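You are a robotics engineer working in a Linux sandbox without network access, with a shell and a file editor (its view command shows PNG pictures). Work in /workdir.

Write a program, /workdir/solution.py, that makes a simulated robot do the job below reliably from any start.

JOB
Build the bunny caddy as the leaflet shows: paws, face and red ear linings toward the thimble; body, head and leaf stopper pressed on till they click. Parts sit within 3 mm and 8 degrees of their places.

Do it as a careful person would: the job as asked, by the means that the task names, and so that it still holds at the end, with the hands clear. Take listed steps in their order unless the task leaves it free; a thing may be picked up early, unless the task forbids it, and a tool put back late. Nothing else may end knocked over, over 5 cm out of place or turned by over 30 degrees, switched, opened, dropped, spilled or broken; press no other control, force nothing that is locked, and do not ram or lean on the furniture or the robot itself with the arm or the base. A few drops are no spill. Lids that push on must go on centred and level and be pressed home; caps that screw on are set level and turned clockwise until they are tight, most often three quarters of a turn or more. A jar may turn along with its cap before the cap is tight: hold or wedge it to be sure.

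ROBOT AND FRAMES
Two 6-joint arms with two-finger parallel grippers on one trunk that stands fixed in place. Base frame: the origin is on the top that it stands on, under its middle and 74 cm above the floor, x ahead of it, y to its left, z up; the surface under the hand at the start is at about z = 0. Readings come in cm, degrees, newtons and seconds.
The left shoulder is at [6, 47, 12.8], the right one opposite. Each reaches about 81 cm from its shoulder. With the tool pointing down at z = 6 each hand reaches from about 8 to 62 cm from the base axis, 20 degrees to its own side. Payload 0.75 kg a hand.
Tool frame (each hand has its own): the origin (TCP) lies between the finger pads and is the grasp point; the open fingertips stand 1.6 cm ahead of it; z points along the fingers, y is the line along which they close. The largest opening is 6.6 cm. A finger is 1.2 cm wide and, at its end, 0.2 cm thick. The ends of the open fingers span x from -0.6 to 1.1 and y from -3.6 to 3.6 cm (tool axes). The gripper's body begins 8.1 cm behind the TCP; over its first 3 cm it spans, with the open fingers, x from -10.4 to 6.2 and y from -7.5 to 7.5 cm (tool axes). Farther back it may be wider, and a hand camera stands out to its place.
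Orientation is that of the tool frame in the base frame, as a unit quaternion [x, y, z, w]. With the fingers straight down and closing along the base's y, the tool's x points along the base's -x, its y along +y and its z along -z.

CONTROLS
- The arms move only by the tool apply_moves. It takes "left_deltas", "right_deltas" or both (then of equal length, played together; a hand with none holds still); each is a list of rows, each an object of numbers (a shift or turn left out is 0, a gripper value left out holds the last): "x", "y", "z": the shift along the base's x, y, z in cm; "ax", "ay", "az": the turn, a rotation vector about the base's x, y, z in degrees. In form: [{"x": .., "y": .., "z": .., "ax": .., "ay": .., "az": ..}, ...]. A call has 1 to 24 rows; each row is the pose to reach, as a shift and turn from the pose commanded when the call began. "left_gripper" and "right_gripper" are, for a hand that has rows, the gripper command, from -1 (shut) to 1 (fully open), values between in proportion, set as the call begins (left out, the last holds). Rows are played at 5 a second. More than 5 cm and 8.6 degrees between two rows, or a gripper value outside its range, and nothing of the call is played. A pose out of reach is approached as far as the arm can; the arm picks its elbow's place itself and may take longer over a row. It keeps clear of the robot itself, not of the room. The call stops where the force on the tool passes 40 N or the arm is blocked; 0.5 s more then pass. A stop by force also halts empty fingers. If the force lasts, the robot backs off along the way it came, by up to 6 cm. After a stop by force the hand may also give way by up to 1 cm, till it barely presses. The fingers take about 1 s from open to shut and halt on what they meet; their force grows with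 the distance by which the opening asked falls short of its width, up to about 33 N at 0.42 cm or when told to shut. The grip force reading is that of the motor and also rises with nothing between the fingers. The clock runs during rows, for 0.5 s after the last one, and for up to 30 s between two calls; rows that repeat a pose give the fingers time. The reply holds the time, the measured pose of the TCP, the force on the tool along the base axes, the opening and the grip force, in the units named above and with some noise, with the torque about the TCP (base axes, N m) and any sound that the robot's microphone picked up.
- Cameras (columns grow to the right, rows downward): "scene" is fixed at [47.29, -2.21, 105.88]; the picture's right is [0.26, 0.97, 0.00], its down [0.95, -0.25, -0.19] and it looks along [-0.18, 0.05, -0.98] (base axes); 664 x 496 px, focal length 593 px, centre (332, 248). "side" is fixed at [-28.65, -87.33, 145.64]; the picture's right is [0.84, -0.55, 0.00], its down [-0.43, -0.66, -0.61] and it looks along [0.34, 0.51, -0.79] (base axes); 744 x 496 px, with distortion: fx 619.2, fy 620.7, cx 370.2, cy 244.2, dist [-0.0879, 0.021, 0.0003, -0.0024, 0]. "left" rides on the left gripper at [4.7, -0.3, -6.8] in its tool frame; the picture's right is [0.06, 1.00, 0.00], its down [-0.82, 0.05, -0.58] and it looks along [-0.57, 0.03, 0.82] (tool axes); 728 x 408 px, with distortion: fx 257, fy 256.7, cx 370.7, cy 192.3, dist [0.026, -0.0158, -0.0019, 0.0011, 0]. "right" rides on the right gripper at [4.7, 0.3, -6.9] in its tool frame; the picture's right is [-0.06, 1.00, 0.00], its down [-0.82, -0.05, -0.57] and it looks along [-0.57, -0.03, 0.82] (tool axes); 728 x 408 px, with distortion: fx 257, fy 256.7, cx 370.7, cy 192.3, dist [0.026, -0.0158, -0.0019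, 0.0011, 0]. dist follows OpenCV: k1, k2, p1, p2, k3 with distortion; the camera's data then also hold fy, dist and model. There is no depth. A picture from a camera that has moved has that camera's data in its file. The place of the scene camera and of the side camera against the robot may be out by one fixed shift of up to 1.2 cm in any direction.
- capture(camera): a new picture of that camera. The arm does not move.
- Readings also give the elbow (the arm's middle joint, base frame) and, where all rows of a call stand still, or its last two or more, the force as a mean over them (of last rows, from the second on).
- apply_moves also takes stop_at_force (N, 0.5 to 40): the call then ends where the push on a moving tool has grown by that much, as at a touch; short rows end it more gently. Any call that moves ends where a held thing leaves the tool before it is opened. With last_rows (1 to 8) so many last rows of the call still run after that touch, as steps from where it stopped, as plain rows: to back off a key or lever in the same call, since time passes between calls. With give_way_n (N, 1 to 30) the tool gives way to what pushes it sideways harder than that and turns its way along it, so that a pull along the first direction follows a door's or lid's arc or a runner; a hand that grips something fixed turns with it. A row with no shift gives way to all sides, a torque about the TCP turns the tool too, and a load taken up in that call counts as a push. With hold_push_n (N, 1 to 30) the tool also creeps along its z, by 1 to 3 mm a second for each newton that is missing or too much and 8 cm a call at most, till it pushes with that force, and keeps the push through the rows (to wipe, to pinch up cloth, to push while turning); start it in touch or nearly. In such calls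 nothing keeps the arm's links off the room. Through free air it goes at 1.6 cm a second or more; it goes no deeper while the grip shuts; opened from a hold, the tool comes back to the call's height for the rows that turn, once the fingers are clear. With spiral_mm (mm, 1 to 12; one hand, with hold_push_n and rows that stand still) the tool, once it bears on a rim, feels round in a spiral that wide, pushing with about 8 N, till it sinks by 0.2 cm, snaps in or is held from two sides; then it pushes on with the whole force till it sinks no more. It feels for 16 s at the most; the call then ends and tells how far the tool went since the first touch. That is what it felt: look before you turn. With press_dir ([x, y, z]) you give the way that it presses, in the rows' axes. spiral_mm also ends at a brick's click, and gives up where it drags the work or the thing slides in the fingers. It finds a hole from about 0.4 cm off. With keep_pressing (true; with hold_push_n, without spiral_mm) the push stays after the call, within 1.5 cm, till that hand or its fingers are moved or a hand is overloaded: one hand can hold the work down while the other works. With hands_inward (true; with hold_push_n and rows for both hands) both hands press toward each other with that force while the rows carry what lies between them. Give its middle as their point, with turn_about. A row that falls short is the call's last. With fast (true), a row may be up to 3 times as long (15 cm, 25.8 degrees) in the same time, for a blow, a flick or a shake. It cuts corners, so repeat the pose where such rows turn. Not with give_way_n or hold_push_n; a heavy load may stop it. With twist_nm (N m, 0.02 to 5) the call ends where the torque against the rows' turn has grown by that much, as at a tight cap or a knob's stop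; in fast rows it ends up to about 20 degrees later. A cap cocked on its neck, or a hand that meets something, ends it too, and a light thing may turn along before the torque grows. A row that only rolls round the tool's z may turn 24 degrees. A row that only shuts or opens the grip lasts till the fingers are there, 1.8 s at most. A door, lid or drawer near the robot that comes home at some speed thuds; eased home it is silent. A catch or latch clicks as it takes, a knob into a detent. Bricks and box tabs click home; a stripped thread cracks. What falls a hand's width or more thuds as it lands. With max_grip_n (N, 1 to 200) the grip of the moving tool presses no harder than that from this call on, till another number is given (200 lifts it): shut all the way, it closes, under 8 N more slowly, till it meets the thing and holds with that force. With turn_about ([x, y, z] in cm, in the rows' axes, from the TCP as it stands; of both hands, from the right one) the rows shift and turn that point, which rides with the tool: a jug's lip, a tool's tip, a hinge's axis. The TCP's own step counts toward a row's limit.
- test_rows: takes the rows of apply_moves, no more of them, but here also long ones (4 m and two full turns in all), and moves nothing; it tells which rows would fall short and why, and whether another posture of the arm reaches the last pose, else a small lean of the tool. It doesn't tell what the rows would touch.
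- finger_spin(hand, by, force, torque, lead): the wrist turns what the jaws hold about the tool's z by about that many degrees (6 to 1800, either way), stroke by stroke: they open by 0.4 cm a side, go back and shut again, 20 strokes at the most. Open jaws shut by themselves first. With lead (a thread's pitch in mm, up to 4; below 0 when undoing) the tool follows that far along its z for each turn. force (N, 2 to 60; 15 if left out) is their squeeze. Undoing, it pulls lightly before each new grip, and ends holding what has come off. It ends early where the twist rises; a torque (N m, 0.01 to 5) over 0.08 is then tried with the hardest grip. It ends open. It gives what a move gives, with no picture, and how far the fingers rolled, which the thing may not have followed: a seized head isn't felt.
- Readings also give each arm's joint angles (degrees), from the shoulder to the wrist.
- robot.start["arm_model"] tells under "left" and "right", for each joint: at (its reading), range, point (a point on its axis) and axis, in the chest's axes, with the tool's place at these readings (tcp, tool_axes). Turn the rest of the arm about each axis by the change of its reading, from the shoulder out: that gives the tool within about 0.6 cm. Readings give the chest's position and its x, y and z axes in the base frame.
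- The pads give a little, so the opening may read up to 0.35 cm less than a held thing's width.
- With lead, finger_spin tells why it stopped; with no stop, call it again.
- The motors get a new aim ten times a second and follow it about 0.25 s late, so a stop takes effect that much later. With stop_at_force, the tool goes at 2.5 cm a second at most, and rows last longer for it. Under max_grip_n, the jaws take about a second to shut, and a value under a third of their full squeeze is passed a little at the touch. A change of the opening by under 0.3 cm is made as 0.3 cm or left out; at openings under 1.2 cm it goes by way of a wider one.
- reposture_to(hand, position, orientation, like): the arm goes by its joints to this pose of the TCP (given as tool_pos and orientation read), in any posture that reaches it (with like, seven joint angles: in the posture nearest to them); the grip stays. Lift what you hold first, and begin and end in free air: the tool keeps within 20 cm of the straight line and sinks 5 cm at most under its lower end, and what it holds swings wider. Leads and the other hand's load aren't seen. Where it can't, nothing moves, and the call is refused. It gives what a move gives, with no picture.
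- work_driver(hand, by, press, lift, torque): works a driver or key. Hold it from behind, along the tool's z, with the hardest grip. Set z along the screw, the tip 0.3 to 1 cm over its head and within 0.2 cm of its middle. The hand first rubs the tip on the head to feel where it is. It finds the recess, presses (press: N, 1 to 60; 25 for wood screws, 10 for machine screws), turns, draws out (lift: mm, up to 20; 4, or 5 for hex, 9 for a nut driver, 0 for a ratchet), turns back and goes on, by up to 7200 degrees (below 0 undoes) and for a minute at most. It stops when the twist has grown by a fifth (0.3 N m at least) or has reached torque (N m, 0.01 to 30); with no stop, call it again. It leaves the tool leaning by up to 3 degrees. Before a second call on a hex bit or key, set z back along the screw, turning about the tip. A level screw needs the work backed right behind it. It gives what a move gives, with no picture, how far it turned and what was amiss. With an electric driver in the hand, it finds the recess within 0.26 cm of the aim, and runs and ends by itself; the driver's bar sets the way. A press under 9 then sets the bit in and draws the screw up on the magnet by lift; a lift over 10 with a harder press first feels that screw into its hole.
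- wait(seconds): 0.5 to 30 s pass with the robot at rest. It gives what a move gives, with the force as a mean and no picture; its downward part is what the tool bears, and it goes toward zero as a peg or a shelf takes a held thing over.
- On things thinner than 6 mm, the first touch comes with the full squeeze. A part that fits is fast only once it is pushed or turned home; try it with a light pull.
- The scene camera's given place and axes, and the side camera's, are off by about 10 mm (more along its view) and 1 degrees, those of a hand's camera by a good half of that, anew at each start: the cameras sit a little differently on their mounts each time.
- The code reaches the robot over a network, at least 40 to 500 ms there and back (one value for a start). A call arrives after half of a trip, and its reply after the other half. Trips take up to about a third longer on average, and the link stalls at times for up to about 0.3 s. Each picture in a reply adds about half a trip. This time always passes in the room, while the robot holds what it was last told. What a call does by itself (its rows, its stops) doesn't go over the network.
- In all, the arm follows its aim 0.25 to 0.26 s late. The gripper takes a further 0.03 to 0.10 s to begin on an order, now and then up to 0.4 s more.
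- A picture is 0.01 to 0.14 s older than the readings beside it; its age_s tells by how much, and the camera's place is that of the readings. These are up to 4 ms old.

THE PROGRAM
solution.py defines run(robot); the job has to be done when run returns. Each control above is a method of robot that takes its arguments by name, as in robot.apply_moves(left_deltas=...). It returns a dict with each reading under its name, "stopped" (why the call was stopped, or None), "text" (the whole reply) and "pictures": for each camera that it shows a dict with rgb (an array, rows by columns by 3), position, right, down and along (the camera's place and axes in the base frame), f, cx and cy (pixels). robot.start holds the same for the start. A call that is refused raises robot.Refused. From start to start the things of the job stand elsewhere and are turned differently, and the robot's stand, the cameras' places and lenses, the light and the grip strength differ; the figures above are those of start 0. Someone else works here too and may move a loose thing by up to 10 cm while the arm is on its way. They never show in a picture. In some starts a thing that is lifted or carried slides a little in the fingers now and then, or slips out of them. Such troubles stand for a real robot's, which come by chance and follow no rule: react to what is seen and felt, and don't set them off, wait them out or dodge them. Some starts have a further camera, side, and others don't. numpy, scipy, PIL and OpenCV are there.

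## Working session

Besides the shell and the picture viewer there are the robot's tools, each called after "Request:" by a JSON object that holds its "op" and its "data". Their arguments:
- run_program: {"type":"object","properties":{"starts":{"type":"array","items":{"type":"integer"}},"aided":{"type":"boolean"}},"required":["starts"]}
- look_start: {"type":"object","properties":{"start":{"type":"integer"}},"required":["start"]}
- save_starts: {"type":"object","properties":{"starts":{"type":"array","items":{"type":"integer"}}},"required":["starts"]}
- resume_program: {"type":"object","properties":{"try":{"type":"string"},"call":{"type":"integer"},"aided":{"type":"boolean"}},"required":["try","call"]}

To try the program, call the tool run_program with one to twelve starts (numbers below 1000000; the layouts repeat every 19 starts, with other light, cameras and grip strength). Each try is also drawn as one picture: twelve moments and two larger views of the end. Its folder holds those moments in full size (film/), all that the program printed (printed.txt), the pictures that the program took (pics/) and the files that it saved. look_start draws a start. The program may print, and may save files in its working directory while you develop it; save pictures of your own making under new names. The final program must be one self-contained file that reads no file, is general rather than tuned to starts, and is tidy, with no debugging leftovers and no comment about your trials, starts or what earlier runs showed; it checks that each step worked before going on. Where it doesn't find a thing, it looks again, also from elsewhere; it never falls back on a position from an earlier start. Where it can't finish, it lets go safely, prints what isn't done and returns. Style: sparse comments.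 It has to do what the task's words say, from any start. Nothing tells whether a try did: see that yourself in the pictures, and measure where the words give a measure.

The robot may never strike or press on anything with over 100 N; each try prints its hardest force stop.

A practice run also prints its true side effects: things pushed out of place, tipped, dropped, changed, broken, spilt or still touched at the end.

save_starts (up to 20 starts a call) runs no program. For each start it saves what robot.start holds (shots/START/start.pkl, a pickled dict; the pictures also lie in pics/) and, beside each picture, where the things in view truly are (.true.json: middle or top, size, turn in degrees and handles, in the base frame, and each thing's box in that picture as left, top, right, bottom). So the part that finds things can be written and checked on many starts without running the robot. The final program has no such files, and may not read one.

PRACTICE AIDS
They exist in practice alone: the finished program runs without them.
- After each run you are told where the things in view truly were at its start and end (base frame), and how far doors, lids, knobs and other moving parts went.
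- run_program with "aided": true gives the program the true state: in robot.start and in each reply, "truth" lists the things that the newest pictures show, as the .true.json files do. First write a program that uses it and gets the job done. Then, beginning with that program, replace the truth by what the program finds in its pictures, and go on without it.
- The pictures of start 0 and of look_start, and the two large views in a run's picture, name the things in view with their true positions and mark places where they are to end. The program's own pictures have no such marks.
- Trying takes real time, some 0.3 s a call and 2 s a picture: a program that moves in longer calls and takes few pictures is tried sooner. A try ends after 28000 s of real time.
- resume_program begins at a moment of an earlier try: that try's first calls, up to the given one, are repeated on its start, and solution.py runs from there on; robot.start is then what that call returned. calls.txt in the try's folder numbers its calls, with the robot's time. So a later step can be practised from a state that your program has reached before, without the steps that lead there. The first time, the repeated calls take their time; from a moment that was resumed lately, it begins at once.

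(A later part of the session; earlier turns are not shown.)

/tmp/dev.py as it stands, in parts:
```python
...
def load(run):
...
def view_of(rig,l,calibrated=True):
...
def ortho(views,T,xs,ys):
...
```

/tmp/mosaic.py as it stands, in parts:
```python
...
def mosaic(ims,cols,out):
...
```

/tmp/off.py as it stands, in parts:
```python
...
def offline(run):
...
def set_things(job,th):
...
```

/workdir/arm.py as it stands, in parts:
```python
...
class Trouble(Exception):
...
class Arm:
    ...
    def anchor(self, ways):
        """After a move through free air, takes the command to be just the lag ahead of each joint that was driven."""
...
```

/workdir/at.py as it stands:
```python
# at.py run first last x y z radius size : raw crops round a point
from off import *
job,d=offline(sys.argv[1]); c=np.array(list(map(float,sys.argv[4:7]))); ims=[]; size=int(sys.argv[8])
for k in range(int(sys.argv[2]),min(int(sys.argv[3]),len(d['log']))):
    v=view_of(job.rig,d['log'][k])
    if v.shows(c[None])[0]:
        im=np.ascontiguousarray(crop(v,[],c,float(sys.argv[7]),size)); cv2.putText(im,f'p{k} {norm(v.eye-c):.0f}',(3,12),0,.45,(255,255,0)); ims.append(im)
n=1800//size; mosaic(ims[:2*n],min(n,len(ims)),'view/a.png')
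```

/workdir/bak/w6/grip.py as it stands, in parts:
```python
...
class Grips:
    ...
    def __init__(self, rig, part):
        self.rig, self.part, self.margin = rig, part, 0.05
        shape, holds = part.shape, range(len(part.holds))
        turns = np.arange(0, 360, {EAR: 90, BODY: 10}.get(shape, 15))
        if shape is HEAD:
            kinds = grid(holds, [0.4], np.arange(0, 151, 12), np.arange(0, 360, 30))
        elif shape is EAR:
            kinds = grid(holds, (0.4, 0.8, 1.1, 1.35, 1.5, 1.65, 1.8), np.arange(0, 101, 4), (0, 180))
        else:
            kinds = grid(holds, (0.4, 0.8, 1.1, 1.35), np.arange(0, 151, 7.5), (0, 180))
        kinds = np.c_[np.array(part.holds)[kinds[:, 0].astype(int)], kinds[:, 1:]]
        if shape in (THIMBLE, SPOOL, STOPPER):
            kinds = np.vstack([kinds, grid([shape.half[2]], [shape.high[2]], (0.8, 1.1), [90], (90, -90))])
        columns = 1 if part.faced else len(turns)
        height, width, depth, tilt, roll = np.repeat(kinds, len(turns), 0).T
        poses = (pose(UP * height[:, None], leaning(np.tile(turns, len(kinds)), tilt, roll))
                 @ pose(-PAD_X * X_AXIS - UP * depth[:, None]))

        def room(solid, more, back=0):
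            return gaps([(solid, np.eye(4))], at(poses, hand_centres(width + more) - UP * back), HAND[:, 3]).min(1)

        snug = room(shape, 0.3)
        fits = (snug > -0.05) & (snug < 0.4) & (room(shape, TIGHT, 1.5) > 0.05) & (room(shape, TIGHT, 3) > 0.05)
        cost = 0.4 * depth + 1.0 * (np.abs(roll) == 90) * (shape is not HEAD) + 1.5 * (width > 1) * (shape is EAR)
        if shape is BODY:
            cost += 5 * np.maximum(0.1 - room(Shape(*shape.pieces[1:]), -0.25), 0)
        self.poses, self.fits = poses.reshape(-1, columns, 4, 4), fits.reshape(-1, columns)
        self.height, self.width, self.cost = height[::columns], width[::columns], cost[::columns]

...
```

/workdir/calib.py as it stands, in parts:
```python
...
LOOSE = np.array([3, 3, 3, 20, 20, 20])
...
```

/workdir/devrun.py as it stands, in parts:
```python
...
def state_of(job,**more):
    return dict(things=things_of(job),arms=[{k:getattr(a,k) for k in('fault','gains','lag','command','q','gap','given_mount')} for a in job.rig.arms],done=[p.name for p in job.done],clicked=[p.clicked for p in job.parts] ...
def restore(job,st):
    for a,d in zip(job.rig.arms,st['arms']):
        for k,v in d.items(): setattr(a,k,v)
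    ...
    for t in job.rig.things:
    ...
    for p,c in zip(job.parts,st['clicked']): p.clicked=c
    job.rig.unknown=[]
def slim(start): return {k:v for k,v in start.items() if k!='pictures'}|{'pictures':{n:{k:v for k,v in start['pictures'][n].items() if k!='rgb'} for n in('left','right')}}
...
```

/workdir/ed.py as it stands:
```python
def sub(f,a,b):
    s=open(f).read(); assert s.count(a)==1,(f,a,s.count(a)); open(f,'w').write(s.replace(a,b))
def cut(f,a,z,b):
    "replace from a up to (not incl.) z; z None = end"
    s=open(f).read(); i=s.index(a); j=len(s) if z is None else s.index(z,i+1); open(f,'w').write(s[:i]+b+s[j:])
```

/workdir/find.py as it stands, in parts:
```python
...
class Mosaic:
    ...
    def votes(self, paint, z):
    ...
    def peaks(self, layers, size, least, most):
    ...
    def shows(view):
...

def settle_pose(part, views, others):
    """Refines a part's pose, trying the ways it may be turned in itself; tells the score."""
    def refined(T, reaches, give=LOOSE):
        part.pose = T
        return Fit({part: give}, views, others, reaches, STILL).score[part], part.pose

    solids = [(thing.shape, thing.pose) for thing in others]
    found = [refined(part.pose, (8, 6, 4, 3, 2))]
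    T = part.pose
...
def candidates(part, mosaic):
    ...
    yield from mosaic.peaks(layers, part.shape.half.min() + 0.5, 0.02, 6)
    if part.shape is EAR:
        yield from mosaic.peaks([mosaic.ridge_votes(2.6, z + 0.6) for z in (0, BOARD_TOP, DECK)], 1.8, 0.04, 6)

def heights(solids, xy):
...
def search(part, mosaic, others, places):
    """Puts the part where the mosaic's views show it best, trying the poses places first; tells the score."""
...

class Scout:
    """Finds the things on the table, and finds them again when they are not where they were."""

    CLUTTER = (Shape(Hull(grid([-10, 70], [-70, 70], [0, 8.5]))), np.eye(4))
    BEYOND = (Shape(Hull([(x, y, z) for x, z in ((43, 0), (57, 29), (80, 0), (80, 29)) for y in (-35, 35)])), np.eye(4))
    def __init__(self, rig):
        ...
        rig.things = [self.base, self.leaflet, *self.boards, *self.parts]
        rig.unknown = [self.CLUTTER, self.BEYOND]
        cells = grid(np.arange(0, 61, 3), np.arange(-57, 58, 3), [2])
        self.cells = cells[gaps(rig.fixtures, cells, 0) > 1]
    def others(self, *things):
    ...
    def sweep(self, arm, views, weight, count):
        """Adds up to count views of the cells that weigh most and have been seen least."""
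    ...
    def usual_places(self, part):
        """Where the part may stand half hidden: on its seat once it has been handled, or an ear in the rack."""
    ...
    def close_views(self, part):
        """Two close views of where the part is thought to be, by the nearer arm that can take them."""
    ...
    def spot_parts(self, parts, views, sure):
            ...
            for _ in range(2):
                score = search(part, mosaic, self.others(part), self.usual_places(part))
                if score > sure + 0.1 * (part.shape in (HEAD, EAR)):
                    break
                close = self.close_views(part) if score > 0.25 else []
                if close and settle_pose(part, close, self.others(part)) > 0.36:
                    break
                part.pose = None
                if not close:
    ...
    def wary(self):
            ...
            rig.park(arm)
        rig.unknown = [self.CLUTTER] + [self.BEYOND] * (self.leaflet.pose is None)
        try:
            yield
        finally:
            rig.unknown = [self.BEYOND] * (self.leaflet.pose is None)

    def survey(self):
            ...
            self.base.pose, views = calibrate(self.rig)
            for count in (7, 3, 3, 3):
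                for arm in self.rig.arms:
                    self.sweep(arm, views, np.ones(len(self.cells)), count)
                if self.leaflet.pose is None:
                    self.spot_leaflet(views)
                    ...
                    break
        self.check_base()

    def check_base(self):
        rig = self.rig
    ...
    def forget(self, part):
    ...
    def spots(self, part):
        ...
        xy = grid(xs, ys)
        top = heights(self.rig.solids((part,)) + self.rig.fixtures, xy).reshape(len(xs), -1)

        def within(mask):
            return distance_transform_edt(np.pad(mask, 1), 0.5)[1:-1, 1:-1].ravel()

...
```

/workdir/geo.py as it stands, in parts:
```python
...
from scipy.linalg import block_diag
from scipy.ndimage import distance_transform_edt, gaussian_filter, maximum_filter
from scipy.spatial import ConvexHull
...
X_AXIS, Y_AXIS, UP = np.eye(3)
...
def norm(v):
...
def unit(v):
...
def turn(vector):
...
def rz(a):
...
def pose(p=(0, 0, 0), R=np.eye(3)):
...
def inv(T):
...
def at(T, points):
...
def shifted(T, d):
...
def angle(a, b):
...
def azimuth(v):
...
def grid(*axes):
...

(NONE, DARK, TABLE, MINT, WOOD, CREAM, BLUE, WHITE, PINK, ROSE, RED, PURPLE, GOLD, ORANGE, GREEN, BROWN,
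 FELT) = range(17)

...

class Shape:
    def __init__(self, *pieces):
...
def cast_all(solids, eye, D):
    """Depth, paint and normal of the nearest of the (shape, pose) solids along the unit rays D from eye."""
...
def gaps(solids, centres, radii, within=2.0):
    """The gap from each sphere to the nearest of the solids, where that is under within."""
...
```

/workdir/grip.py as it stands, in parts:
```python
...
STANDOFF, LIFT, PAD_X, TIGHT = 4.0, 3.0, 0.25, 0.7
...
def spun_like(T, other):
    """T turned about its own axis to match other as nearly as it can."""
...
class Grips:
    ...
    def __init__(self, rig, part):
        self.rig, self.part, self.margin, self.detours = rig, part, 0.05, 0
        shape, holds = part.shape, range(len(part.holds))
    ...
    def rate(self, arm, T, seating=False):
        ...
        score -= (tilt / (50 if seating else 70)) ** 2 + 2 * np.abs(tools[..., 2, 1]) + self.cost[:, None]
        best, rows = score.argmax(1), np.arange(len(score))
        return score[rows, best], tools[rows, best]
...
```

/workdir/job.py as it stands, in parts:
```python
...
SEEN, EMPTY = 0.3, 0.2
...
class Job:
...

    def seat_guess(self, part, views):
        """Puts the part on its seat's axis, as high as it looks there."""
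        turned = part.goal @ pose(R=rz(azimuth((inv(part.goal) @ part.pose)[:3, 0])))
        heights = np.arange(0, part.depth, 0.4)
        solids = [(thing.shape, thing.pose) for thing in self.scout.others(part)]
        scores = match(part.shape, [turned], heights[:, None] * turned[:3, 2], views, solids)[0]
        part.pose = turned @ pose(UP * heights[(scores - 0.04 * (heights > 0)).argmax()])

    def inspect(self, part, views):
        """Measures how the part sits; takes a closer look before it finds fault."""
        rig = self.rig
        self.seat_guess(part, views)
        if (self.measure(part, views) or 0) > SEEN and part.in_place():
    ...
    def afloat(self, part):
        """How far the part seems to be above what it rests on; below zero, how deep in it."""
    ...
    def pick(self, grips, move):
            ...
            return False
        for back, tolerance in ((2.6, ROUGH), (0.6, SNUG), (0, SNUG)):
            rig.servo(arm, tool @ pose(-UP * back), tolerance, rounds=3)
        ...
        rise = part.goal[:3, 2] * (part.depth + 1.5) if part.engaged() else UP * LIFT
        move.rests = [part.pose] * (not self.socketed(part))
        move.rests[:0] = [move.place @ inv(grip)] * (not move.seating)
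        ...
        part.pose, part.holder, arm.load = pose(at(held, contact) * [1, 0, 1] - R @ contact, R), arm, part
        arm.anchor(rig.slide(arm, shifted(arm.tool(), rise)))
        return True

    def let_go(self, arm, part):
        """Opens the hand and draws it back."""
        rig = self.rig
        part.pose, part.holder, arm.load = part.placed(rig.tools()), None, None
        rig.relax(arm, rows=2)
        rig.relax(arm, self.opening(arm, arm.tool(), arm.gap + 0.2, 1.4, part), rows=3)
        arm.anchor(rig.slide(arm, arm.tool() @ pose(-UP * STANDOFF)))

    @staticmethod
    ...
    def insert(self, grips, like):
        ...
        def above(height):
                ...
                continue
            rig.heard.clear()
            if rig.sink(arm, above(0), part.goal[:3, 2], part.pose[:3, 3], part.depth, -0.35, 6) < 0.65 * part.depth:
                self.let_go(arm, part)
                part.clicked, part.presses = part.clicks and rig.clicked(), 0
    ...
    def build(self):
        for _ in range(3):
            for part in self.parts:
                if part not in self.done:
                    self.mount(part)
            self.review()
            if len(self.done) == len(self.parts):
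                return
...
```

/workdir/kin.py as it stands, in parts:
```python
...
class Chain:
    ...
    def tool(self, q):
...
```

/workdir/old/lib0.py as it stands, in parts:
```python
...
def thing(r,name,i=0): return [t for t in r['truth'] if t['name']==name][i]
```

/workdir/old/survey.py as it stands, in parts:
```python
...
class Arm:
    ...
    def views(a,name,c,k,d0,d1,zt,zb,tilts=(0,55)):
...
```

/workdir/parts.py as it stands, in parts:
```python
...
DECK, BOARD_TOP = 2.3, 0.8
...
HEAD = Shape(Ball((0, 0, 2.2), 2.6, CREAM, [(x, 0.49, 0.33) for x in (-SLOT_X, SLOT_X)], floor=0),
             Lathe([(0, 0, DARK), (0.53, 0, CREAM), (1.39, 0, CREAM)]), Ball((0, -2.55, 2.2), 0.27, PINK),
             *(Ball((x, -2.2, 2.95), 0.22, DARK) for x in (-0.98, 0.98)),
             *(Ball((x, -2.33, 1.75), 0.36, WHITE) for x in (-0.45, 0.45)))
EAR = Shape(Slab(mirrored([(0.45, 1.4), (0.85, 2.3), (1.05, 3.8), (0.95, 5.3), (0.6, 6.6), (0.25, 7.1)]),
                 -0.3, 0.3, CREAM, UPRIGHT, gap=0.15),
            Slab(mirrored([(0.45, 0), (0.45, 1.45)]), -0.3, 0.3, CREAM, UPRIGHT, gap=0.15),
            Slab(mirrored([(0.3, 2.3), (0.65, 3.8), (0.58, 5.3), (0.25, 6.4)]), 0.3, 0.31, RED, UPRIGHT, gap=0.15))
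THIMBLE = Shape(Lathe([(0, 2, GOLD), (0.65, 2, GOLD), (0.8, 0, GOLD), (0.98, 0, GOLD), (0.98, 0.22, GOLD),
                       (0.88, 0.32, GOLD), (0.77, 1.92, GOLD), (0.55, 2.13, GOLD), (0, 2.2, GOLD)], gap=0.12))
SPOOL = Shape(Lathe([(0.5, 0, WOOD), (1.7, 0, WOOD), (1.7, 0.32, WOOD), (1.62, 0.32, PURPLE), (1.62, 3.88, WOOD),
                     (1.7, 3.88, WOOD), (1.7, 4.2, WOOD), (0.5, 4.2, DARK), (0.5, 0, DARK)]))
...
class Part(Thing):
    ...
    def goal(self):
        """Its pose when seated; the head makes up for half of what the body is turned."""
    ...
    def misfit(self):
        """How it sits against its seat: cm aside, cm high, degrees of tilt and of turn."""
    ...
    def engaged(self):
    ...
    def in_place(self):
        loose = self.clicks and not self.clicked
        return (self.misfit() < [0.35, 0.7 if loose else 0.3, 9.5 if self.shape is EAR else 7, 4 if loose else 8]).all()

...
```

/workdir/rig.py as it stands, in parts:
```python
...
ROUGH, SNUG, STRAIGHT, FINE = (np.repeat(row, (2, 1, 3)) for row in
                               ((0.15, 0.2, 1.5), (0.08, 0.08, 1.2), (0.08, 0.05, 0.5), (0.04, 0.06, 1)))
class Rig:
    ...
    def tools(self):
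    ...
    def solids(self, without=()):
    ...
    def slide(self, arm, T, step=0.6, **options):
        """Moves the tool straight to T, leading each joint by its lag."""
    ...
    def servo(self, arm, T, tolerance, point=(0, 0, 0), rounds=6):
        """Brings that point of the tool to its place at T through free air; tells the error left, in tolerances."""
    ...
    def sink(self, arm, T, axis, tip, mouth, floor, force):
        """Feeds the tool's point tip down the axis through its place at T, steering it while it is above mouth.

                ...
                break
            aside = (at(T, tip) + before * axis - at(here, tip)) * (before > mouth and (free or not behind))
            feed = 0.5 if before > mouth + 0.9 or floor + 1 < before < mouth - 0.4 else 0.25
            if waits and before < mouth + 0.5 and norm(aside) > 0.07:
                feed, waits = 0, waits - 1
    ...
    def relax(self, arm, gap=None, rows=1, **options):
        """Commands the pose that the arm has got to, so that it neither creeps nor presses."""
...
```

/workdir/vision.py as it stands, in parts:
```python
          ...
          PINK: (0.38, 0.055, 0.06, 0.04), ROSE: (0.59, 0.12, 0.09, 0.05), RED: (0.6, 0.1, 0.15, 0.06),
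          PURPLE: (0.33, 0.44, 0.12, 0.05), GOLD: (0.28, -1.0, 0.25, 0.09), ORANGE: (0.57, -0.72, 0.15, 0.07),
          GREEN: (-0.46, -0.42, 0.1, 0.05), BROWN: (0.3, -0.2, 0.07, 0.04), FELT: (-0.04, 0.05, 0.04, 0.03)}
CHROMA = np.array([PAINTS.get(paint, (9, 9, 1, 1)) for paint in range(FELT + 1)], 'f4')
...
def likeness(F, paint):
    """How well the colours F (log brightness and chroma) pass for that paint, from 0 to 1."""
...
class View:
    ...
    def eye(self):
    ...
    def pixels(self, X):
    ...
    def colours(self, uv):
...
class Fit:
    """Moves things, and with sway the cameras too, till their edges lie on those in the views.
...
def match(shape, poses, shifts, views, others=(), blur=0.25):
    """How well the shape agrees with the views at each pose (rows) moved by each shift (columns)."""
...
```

View /workdir/view/a.png

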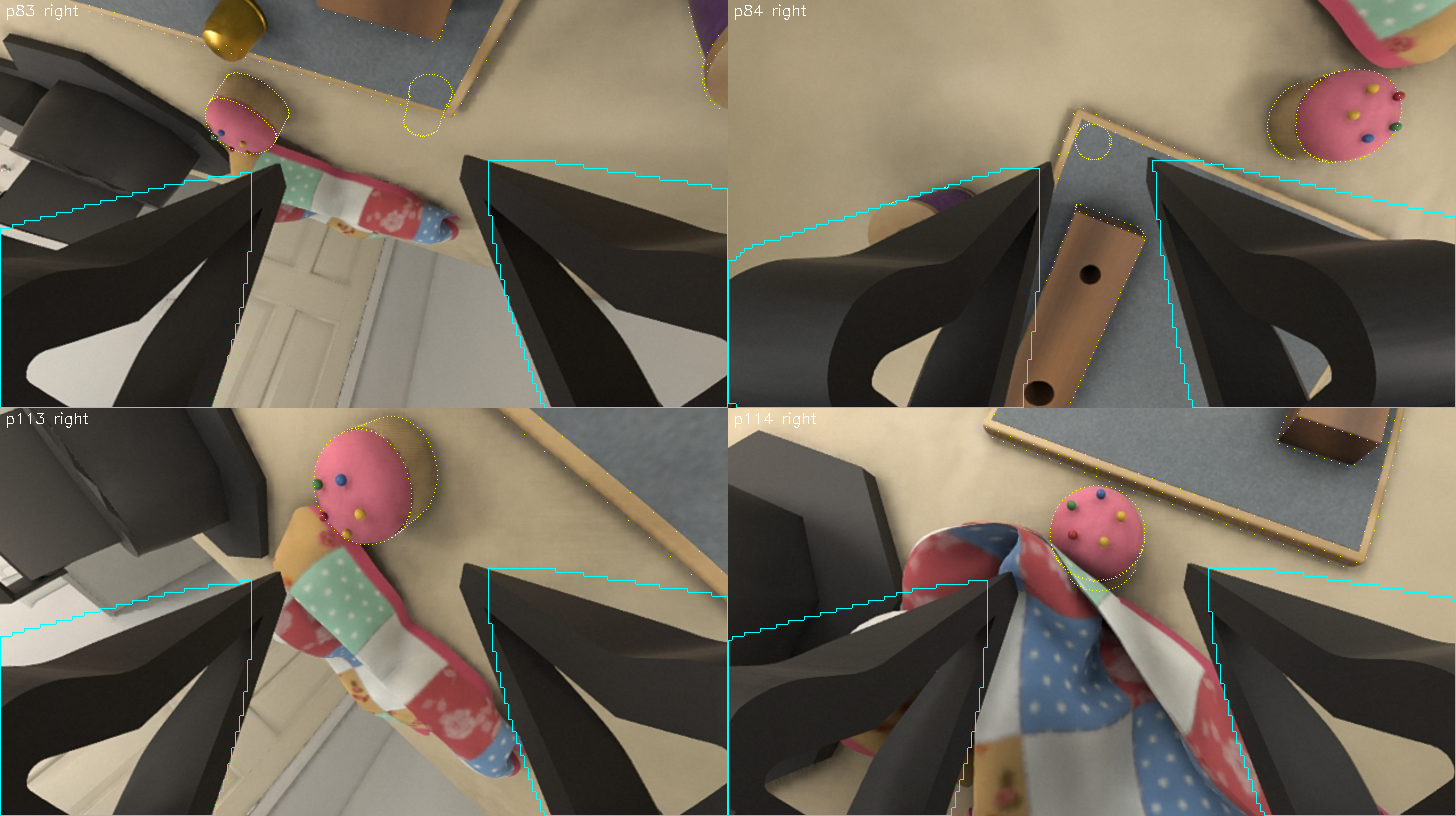

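```bash
cd /workdir && python3 - <<'E'
from ed import *
sub('geo.py','''(NONE, DARK, TABLE, MINT, WOOD, CREAM, BLUE, WHITE, PINK, ROSE, RED, PURPLE, GOLD, ORANGE, GREEN, BROWN,
 FELT) = range(17)''','''(NONE, DARK, TABLE, MINT, WOOD, CREAM, BLUE, WHITE, PINK, ROSE, RED, PURPLE, GOLD, BRASS, ORANGE, GREEN, BROWN,
 FELT) = range(18)''')
sub('vision.py','''          PURPLE: (0.33, 0.44, 0.12, 0.05), GOLD: (0.28, -1.0, 0.25, 0.09), ORANGE: (0.57, -0.72, 0.15, 0.07),
          GREEN: (-0.46, -0.42, 0.1, 0.05), BROWN: (0.3, -0.2, 0.07, 0.04), FELT: (-0.04, 0.05, 0.04, 0.03)}''','''          PURPLE: (0.33, 0.44, 0.12, 0.05), GOLD: (0.28, -1.0, 0.25, 0.09), BRASS: (0.26, -0.87, 0.24, 0.09),
          ORANGE: (0.57, -0.72, 0.15, 0.07), GREEN: (-0.46, -0.42, 0.1, 0.05), BROWN: (0.3, -0.2, 0.07, 0.04),
          FELT: (-0.04, 0.05, 0.04, 0.03)}''')
sub('parts.py','''(0.8, 0, GOLD), (0.98, 0, GOLD), (0.98, 0.22, GOLD),
                       (0.88, 0.32, GOLD),''','''(0.8, 0, BRASS), (0.98, 0, BRASS), (0.98, 0.22, BRASS),
                       (0.88, 0.32, BRASS),''')
sub('geo.py','from scipy.ndimage import distance_transform_edt, gaussian_filter, maximum_filter','from scipy.ndimage import binary_closing, binary_opening, distance_transform_edt, gaussian_filter, label, map_coordinates\nfrom scipy.ndimage import maximum_filter')
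sub('geo.py','class Shape:','''class Heap:
    """The filled cells of a 1 cm grid that starts at low; only good for distances."""

    def __init__(self, filled, low):
        self.field = distance_transform_edt(~np.pad(filled, 3)) - 0.7
        self.box = np.array([low, low + filled.shape])

    def distance(self, P):
        return map_coordinates(self.field, (P - self.box[0] + 3).T, order=1, cval=9)


class Shape:''')
sub('find.py','''def settle_pose(part, views, others):''','''def painted(part, views, solids):
    """What share of the part's surface has its own colours in the views."""
    inner, hits = at(part.pose, 0.7 * part.shape.probes + 0.3 * part.shape.middle), []
    for view in views:
        rays = unit(inner - view.eye)
        depth, paint, _ = cast_all([(part.shape, part.pose)], view.eye, rays)
        plain = view.shows(inner) & (paint > DARK) & (cast_all(solids, view.eye, rays)[0] > depth)
        hits += list(likeness(view.colours(view.pixels(inner)), paint)[plain])
    return sum(hits) / (len(hits) + 3)


def settle_pose(part, views, others):''')
sub('find.py','''    part.pose = T
    return score


def candidates''','''    part.pose = T
    return score * min(1, painted(part, views, solids) / 0.5)


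def candidates''')
sub('find.py','''class Scout:''','''def clutter(views, solids):
    """The large heaps that are none of the solids: the cells through which hardly any view shows bare table."""
    axes = np.arange(0, 64), np.arange(-70, 71), np.arange(0.3, 9)
    X = grid(*axes)
    odd, seen = np.zeros((2, len(X)))
    for view in views:
        cells = np.flatnonzero(view.shows(X) & (norm(X - view.eye) < 55))
        uv, size = view.pixels(X[cells]), view.size // 4
        known = cast_all(solids, view.eye, view.rays(grid(*map(np.arange, size)) * 4 + 1.5))[0].reshape(size) < np.inf
        free = ~maximum_filter(known, 3)[tuple((uv // 4).astype(int).T)]
        seen[cells] += free
        odd[cells] += free & (likeness(view.colours(uv), TABLE) < 0.3)
    filled = (odd > 0.7 * seen + 0.5).reshape([len(axis) for axis in axes])
    filled = np.logical_and.accumulate(binary_closing(np.pad(filled, 1, 'edge'))[1:-1, 1:-1, 1:-1], 2)
    heaps, _ = label(binary_opening(filled[..., 0], np.ones((3, 3))))
    large = (np.bincount(heaps.ravel()) > 50)[heaps] & (heaps > 0)
    filled &= maximum_filter(large, 3)[..., None]
    return [(Shape(Heap(filled, X[0])), np.eye(4))] * int(filled.any())


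class Scout:''')
E
cat > t29.py <<'E'
from off import *
ims=[]
for run in sys.argv[1:]:
    job,d=offline(run); rig=job.rig; sc=job.scout
    L=[l for l in d['log'] if l['tag']==''][1:]; views=[view_of(rig,dict(l)) for l in L]
    set_things(job,pickle.load(open(f'runs/{run}/ck.pkl','rb'))['ck']['survey']['things'])
    t0=time.time(); H=clutter(views,rig.solids()); t=time.time()-t0
    xs,ys=np.arange(0,70,.25),np.arange(-72,72,.25); im=ortho(views,np.eye(4),xs,ys)
    if H:
        f=H[0][0].pieces[0].field[3:-3,3:-3,3:-3]<0; h=f.sum(2)
        for i,j in zip(*np.nonzero(h)): cv2.circle(im,(int((j+2)*4),int(i*4)),1,(int(30*h[i,j]),255-int(30*h[i,j]),255),-1)
        print(run,f'{t:.1f}s',(h>0).sum(),h.max(),[(p.name,round(gaps(H,at(p.pose,p.shape.skin),0,9).min(),1)) for p in job.parts if p.pose is not None and gaps(H,at(p.pose,p.shape.skin),0,9).min()<4])
    ims.append(im[::-1,::-1].copy())
mosaic(ims,3,'view/a.png')
E
python3 t29.py 019_start27 019_start16 019_start17 019_start21 019_start22 019_start32 018_start8 018_start10 018_start14
```

```text
019_start27 0.4s 269 9 [('pincushion', np.float64(0.9))]
019_start16 0.4s 158 9 []
019_start17 0.4s 262 9 []
019_start21 0.4s 278 9 []
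019_start22 0.5s 272 9 []
019_start32 0.4s 334 9 []
018_start8 0.5s 249 9 [('pincushion', np.float64(1.8))]
018_start10 0.4s 275 9 []
018_start14 0.4s 225 9 []/workdir/dev.py:38: RuntimeWarning: All-NaN slice encountered
  return np.nan_to_num(np.nanmedian(A,0)).astype('u1')
```

View /workdir/view/a.png

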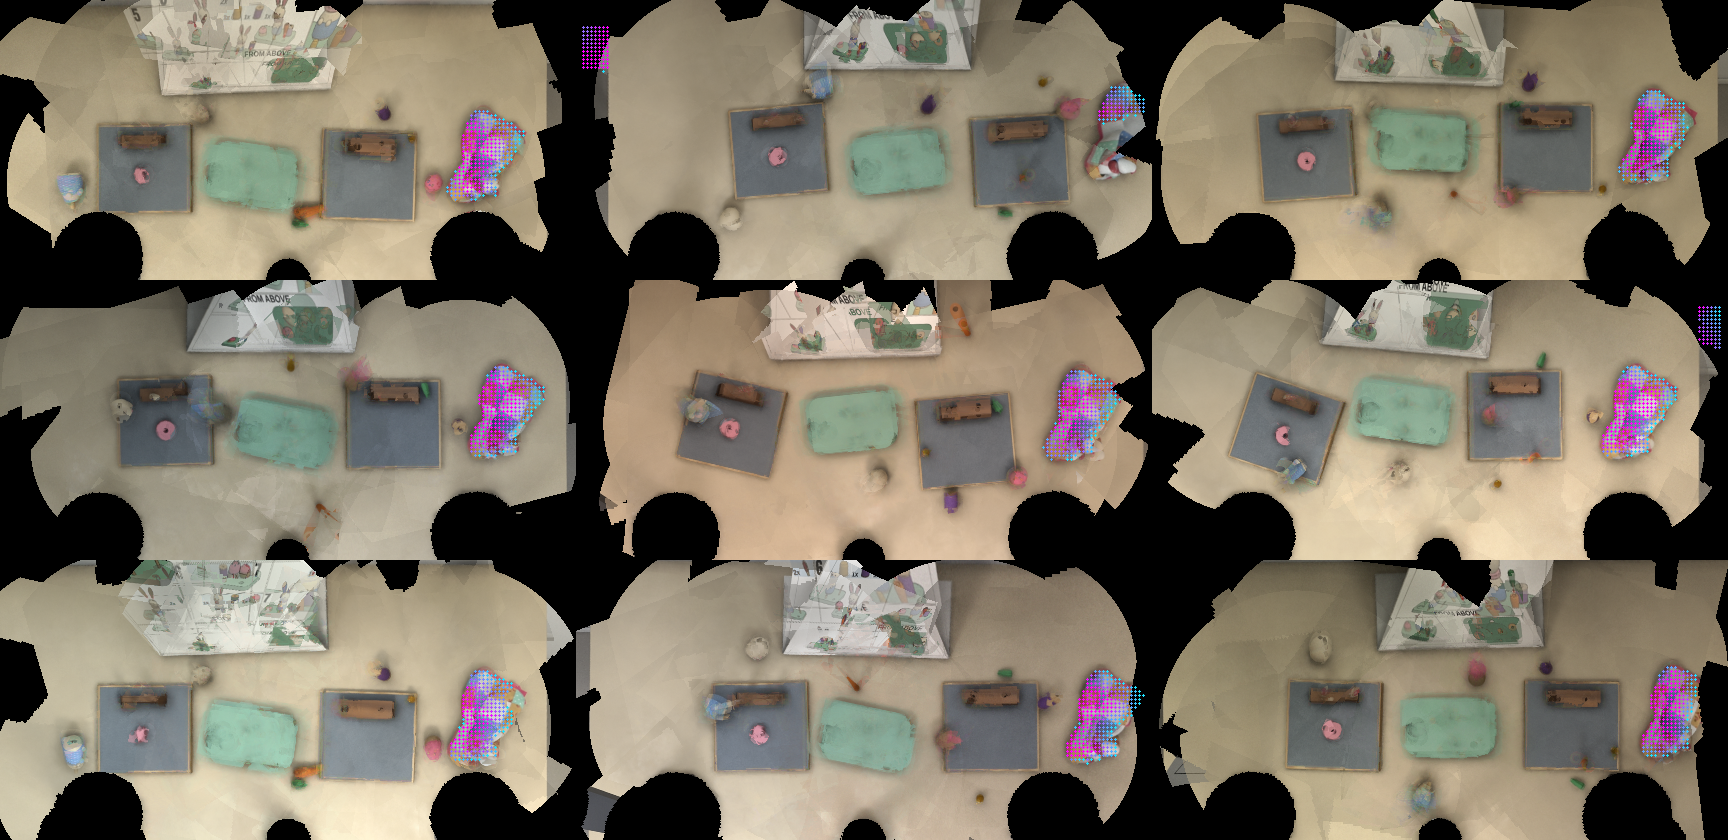

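```bash
cd /workdir && python3 - <<'E'
from ed import *
sub('find.py','odd > 0.7 * seen + 0.5','odd > 0.7 * seen + 0.2')
sub('find.py','np.arange(-57, 58, 3)','np.arange(-60, 61, 3)')
sub('find.py','''        rig.unknown = [self.CLUTTER, self.BEYOND]
''','''        self.heaps = []
''')
sub('find.py','''        rig.unknown = [self.CLUTTER] + [self.BEYOND] * (self.leaflet.pose is None)
        try:
            yield
        finally:
            rig.unknown = [self.BEYOND] * (self.leaflet.pose is None)
''','''        rig.unknown = [self.ANYWHERE] + [self.BEYOND] * (self.leaflet.pose is None)
        try:
            yield
        finally:
            rig.unknown = self.heaps + [self.BEYOND] * (self.leaflet.pose is None)
''')
sub('find.py','    CLUTTER = (','    ANYWHERE = (')
sub('find.py','''        self.heaps = []
''','''        rig.unknown, self.heaps = [self.ANYWHERE, self.BEYOND], []
''')
sub('find.py','''                    break
        self.check_base()
''','''                    break
            self.heaps = clutter(views, self.rig.solids())
        self.check_base()
''')
sub('find.py','''        top = heights(self.rig.solids((part,)) + self.rig.fixtures, xy).reshape(len(xs), -1)
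''','''        top = heights(self.rig.solids((part,)) + self.rig.fixtures, xy)
        top[gaps(self.heaps, np.c_[xy, top], 0) < 1] = 9
        top = top.reshape(len(xs), -1)
''')
sub('find.py',"""                score = search(part, mosaic, self.others(part), self.usual_places(part))
                if score > sure + 0.1 * (part.shape in (HEAD, EAR)):
                    break
                close = self.close_views(part) if score > 0.25 else []
                if close and settle_pose(part, close, self.others(part)) > 0.36:
""","""                score = search(part, mosaic, self.others(part), self.usual_places(part))
                pale = 0.1 * (part.shape in (HEAD, EAR))
                if score > sure + pale:
                    break
                close = self.close_views(part) if score > 0.2 else []
                if close and settle_pose(part, close, self.others(part)) > 0.27 + pale:
""")
sub('devrun.py',"clicked=[p.clicked for p in job.parts],","clicked=[p.clicked for p in job.parts],heaps=[(h[0].pieces[0].field[3:-3,3:-3,3:-3]<0,h[0].low) for h in job.scout.heaps],")
sub('devrun.py',"    job.rig.unknown=[]","    job.rig.unknown=job.scout.heaps=[(Shape(Heap(*h)),np.eye(4)) for h in st.get('heaps',[])]")
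E
export OMP_NUM_THREADS=1; (python3 t19.py 019_start16 019_start17 019_start18 019_start19 018_start8 017_start3 > o1.txt 2>&1 &) ; time python3 t19.py 019_start21 019_start22 019_start27 019_start31 019_start32 018_start11; sleep 15; cat o1.txt
```

```text
start21 0  body 0.70 colla 0.52 spool 0.00(WRONG [ 33. -43.   2.] rank None/0 0.0) pincu 0.68 carro 0.80 leaf  0.46 head 0.72([38. 41.  3.] rank 0/10 0.4) thimb 0.50 right 0.62 left  0.60 15s
start22 0  body 0.74 colla 0.53 spool 0.65 pincu 0.60 carro 0.78 leaf  0.43 head 0.73([21. -4.  2.] rank 0/10 0.2) thimb 0.29 right 0.60 left  0.55 16s
start27 0  body 0.70 colla 0.55 spool 0.62 pincu 0.77 carro 0.79 leaf  0.73 head 0.76([42. 21.  2.] rank 0/10 0.5) thimb 0.46 right 0.58 left  0.55 17s
start31 0  body 0.69 colla 0.55 spool 0.53 pincu 0.78 carro 0.56 leaf  0.68 head 0.84([38. 35.  2.] rank 0/10 0.7) thimb 0.45 right 0.58 left  0.53 26s
start32 0  body 0.74 colla 0.56 spool 0.00(WRONG [ 36. -38.   2.] rank 0/1 57.5) pincu 0.65 carro 0.61 leaf  0.70 head 0.66([22. 10.  2.] rank 0/10 0.5) thimb 0.48 right 0.65 left  0.62 23s
start11 0  body 0.80 colla 0.50 spool 0.56 pincu 0.76 carro 0.82 leaf  0.46 head 0.61([15. 14.  2.] rank 0/10 0.2) thimb 0.40 right 0.70 left  0.65 17s
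start16 0  body 0.72 colla 0.52 spool 0.62 pincu 0.69 carro 0.45 leaf  0.71 head 0.70([16. 33.  2.] rank 0/10 0.3) thimb 0.45 right 0.62 left  0.61 15s
start17 0  body 0.69 colla 0.54 spool 0.65 pincu 0.71 carro 0.78 leaf  0.58 head 0.60(WRONG [42. 16.  2.] rank 0/10 0.9) thimb 0.53 right 0.60 left  0.54 29s
start18 0  body 0.71 colla 0.50 spool 0.59 pincu 0.65 carro 0.79 leaf  0.66 head 0.74([25. 37.  3.] rank 0/10 0.5) thimb 0.46 right 0.66 left  0.63 13s
start19 0  body 0.76 colla 0.48 spool 0.63 pincu 0.71 carro 0.71 leaf  0.79 head 0.69([17. 23.  2.] rank 0/10 1.4) thimb 0.54 right 0.66 left  0.64 15s
start8 0  body 0.66 colla 0.64 spool 0.60 pincu 0.70 carro 0.77 leaf  0.71 head 0.74([42. 21.  2.] rank 0/10 1.0) thimb 0.45 right 0.63 left  0.56 27s
start3 0  body 0.69 colla 0.40 spool 0.60 pincu 0.68 carro 0.83 leaf  0.41 head 0.69([21. -4.  2.] rank 0/10 0.2) thimb 0.38 right 0.67 left  0.64 30s
real	2m7.373s
user	2m6.035s
sys	0m0.431s
```

```bash
cd /workdir && python3 at.py 019_start32 1 26 35.7 -38.4 2.1 4 220 && cp view/a.png view/b.png && python3 at.py 019_start21 1 28 33.8 -42.6 2.1 4 220 && python3 - <<'E'
import cv2,numpy as np
a,b=cv2.imread('view/b.png'),cv2.imread('view/a.png'); w=max(a.shape[1],b.shape[1])
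cv2.imwrite('view/a.png',np.vstack([np.pad(x,((0,0),(0,w-x.shape[1]),(0,0))) for x in(a,b)]))
E
```

```text
(no output)
```

View /workdir/view/a.png

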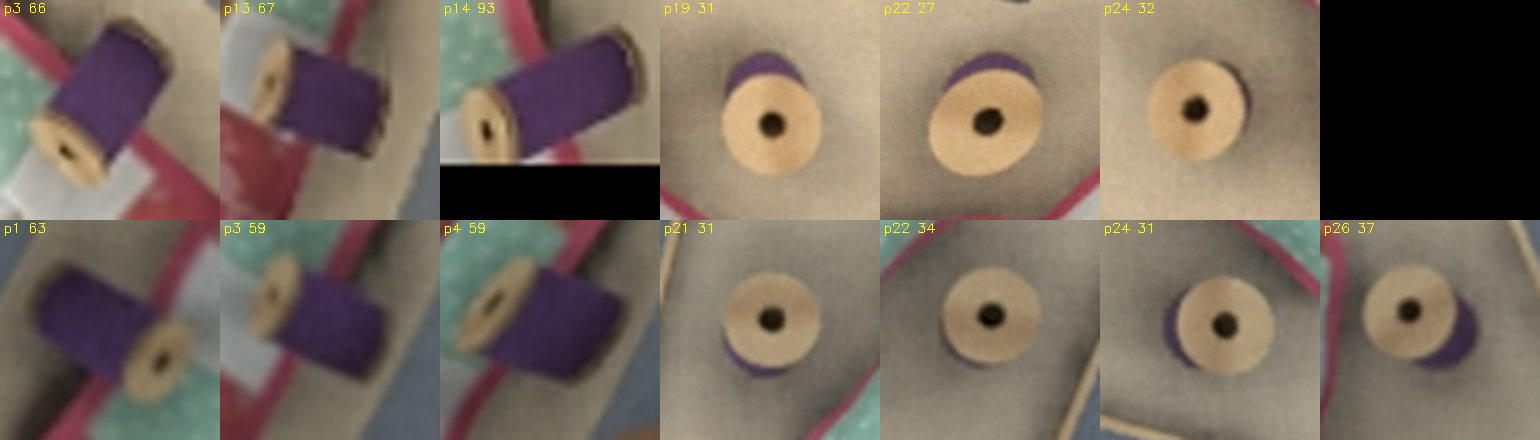

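```bash
cd /workdir && python3 - <<'E'
from ed import *
sub('find.py','''    if part.shape is EAR:
        yield from mosaic.peaks([mosaic.ridge''','''    if part.shape is SPOOL:
        yield from mosaic.peaks([mosaic.votes(WOOD, z + 4.2) ** 2 for z in (0, BOARD_TOP)], 2.2, 0.02, 6)
    if part.shape is EAR:
        yield from mosaic.peaks([mosaic.ridge''')
sub('find.py','''            for count in (7, 3, 3, 3):
                for arm in self.rig.arms:
                    self.sweep(arm, views, np.ones(len(self.cells)), count)
''','''            for counted in (0, None, None):
                fresh = views[counted:] if counted == 0 else []
                for arm in self.rig.arms:
                    self.sweep(arm, fresh, np.ones(len(self.cells)), 7)
''')
cut('find.py','            for counted in (0, None, None):','                if self.leaflet.pose is None:','''            for _ in range(3):
                fresh = []
                for arm in self.rig.arms:
                    self.sweep(arm, fresh, np.ones(len(self.cells)), 7)
                views += fresh
''')
# confirm
sub('job.py','''        settle_pose(part, views, others)
        T = part.pose if part.faced else spun_like(part.pose, before)
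        score = Fit({part: LOOSE / 100}, views[-1:], others, (3, 2)).score[part]
        part.pose = T
        if score < 0.15 or self.afloat(part) > 0.8:
''','''        score = settle_pose(part, views, others)
        T = part.pose if part.faced else spun_like(part.pose, before)
        last = Fit({part: LOOSE / 100}, views[-1:], others, (3, 2)).score[part]
        part.pose = T
        if score < 0.22 or last < 0.12 or self.afloat(part) > 0.8:
''')
cut('job.py','        for back, tolerance in ((2.6, ROUGH)','        move.rests = [part.pose]','''        grips.tried.append(tool)
        for back, tolerance in ((2.6, ROUGH), (0.6, SNUG), (0, SNUG)):
            rig.servo(arm, tool @ pose(-UP * back), tolerance, rounds=3)
            if norm(at(tool, -UP * back) - arm.tool()[:3, 3]) > 0.6:
                arm.anchor(rig.slide(arm, tool @ pose(-UP * STANDOFF)))
                raise Trouble(f'the hand did not get to the {part.name}')
        rig.relax(arm, 0, rows=4)
        self.feel(arm, part, width)
        rise = part.goal[:3, 2] * (part.depth + 1.5) if part.engaged() else UP * LIFT
''')
sub('job.py','''        arm.anchor(rig.slide(arm, shifted(arm.tool(), rise)))
        return True
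''','''        arm.anchor(rig.slide(arm, shifted(arm.tool(), rise)))
        self.feel(arm, part, width)
        return True

    def feel(self, arm, part, width):
        """Makes sure that what the fingers hold is as wide as the part."""
        if not max(width - 0.6, EMPTY) < arm.gap < width + 0.35:
            self.let_go(arm, part)
            self.scout.forget(part)
            raise Trouble(f'the fingers do not hold the {part.name}')
''')
cut('job.py','    def seat_guess','    def inspect','''    def seat_guess(self, part, views):
        """Puts the part on its seat, as high and, if it has play there, as slanted as it looks."""
        turned = part.goal @ pose(R=rz(azimuth((inv(part.goal) @ part.pose)[:3, 0])))
        slants = (-6, -3, 0, 3, 6) if part.shape is EAR else [0]
        poses = [turned @ pose(UP * 0.6, turn(slant)) @ pose(-UP * 0.6) for slant in grid(slants, slants, [0])]
        shifts = np.arange(0, part.depth, 0.4)[:, None] * turned[:3, 2]
        solids = [(thing.shape, thing.pose) for thing in self.scout.others(part)]
        scores = match(part.shape, poses, shifts, views, solids) - 0.04 * shifts.any(1)
        i, j = np.unravel_index(scores.argmax(), scores.shape)
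        part.pose = shifted(poses[i], shifts[j])

''')
sub('parts.py',"        return (self.misfit() < [0.35, 0.7 if loose else 0.3, 9.5 if self.shape is EAR else 7, 4 if loose else 8]).all()",
"""        limits = (0.45, 0.3, 12, 9) if self.shape is EAR else (0.35, 0.7, 7, 4) if loose else (0.35, 0.3, 7, 8)
        return (self.misfit() < limits).all()""")
sub('job.py','''            rig.heard.clear()
            if rig.sink(arm, above(0)''','''            rig.heard.clear()
            grips.tried.append(above(0))
            if rig.sink(arm, above(0)''')
sub('grip.py','self.rig, self.part, self.margin, self.detours = rig, part, 0.05, 0','self.rig, self.part, self.margin = rig, part, 0.05\n        self.detours, self.tried = 0, []')
sub('grip.py','''        best, rows = score''','''        for tried in self.tried:
            unlike = norm(tools[..., :3, 3] - tried[:3, 3]) / 5 + angle(tools[..., :3, 2], tried[:3, 2]) / 15
            score -= 1.5 * np.exp(-unlike ** 2)
        best, rows = score''')
sub('rig.py','''            aside = (at(T, tip) + before * axis - at(here, tip)) * (before > mouth and (free or not behind))
''','''            aside = at(T, tip) + before * axis - at(here, tip)
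            if not free and (before < mouth or behind):
                aside = unit(aside) * max(norm(aside) - 0.25, 0) * (not behind)
''')
sub('rig.py','''            if waits and before < mouth + 0.5 and norm(aside) > 0.07:''','''            if waits and mouth < before < mouth + 0.5 and norm(aside) > 0.07:''')
sub('rig.py','steering it while it is above mouth.','closely steered while it is above mouth.')
E
grep -n "def let_go" -A8 job.py; grep -h "sink mouth 4.9" runs/01[89]*/dev.txt | sed 's/.*Fz//' | cut -c60-230 | head -8; for r in 17 18 21 31; do python3 moved.py 019_start$r | grep base | cut -c1-100; done; grep -E "^ *[0-9]+ p[0-9]+ +\[" runs/019_start18/dev.txt | awk '{printf "%s %s ",$1,$3}'
```

```text
189:    def let_go(self, arm, part):
190-        """Opens the hand and draws it back."""
191-        rig = self.rig
192-        part.pose, part.holder, arm.load = part.placed(rig.tools()), None, None
193-        rig.relax(arm, rows=2)
194-        rig.relax(arm, self.opening(arm, arm.tool(), arm.gap + 0.2, 1.4, part), rows=3)
195-        arm.anchor(rig.slide(arm, arm.tool() @ pose(-UP * STANDOFF)))
196-
197-    @staticmethod
28/7/3 378/8/2 341/15/-1 296/17/-1 250/17/2 203/18/2 142/24/4 94/36/5 62/33/5 26/43/3 14/42/5 3/42/15 2/40/17 -0/39/18 []
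90/7/3 345/4/3 286/9/3 253/15/5 224/5/6 221/1/8 []
2 474/2/2 459/3/3 431/2/2 409/8/-1 360/7/1 317/9/-1 270/15/1 214/9/3 162/5/3 109/9/3 76/9/4 20/1/5 11/5/12 10/8/15 10/8/13 []
412/4/2 351/5/2 311/13/2 248/31/2 195/47/2 155/57/2 129/62/2 57/81/1 30/95/1 10/108/2 10/109/1 10/109/6 9/109/9 []
390/5/2 358/6/2 336/7/3 279/17/2 205/40/2 165/48/2 133/58/2 83/76/2 50/91/3 22/102/2 12/108/4 11/107/6 7/107/8 []
426/9/1 375/6/2 335/9/2 298/7/3 239/8/3 210/12/5 158/12/4 108/5/3 58/9/4 37/10/4 11/13/5 6/19/7 4/23/10 0/31/11 []
2 288/36/1 250/46/1 210/51/1 171/65/1 118/91/0 86/102/1 43/127/0 10/147/1 10/147/2 9/148/3 9/146/5 []
36/8 505/37/10 []
calls 740-762 p148 caddy base [34.6  3.9  3.7] -> [34.3  3.   3.7] -93.0 -98.0
calls 589-615 p103 caddy base [31.3  0.7  3.7] -> [30.9 -0.1  3.7] -94.0 -98.0
calls 506-532 p102 caddy base [31.5  0.6  3.7] -> [31.3 -0.9  3.7] -102.0 -109.0
78 [survey] 191 [body] 243 [collar] 354 [head] 418 [right 472 [left 539 [thimble] 634 [spool] 682 [pincushion] 736 [carrot] 798 [leaf 814 [review] 
```

```bash
cd /workdir && cat b && ./b devrun.py d2.py && cat d2.py && wc -l *.py | tail -50 && OMP_NUM_THREADS=1 python -c "import solution; print('ok')"
```

```text
./build.sh geo.py kin.py parts.py vision.py arm.py rig.py calib.py find.py grip.py job.py "$@"
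from devrun import *
def run(robot): drive_all(robot)
     5 ed.py
   462 find.py
    13 full.py
   396 geo.py
   133 grip.py
   367 job.py
    54 kin.py
    47 m6.py
    80 m7.py
    13 main.py
     7 mosaic.py
    12 moved.py
    15 off.py
   137 parts.py
   316 rig.py
    42 shapes0.py
     9 show.py
  2482 solution.py
    12 t1.py
     8 t10.py
    11 t11.py
    18 t12.py
    18 t13.py
    10 t14.py
     9 t15.py
    25 t16.py
     9 t17.py
    12 t18.py
    24 t19.py
    26 t2.py
    15 t20.py
    12 t21.py
    20 t22.py
     9 t23.py
    15 t24.py
    15 t25.py
    10 t26.py
     8 t27.py
    25 t28.py
    14 t29.py
    14 t3.py
    11 t4.py
    20 t5.py
    21 t6.py
    13 t7.py
    20 t8.py
     3 t9.py
    96 vis0.py
   229 vision.py
  5864 total
ok
```

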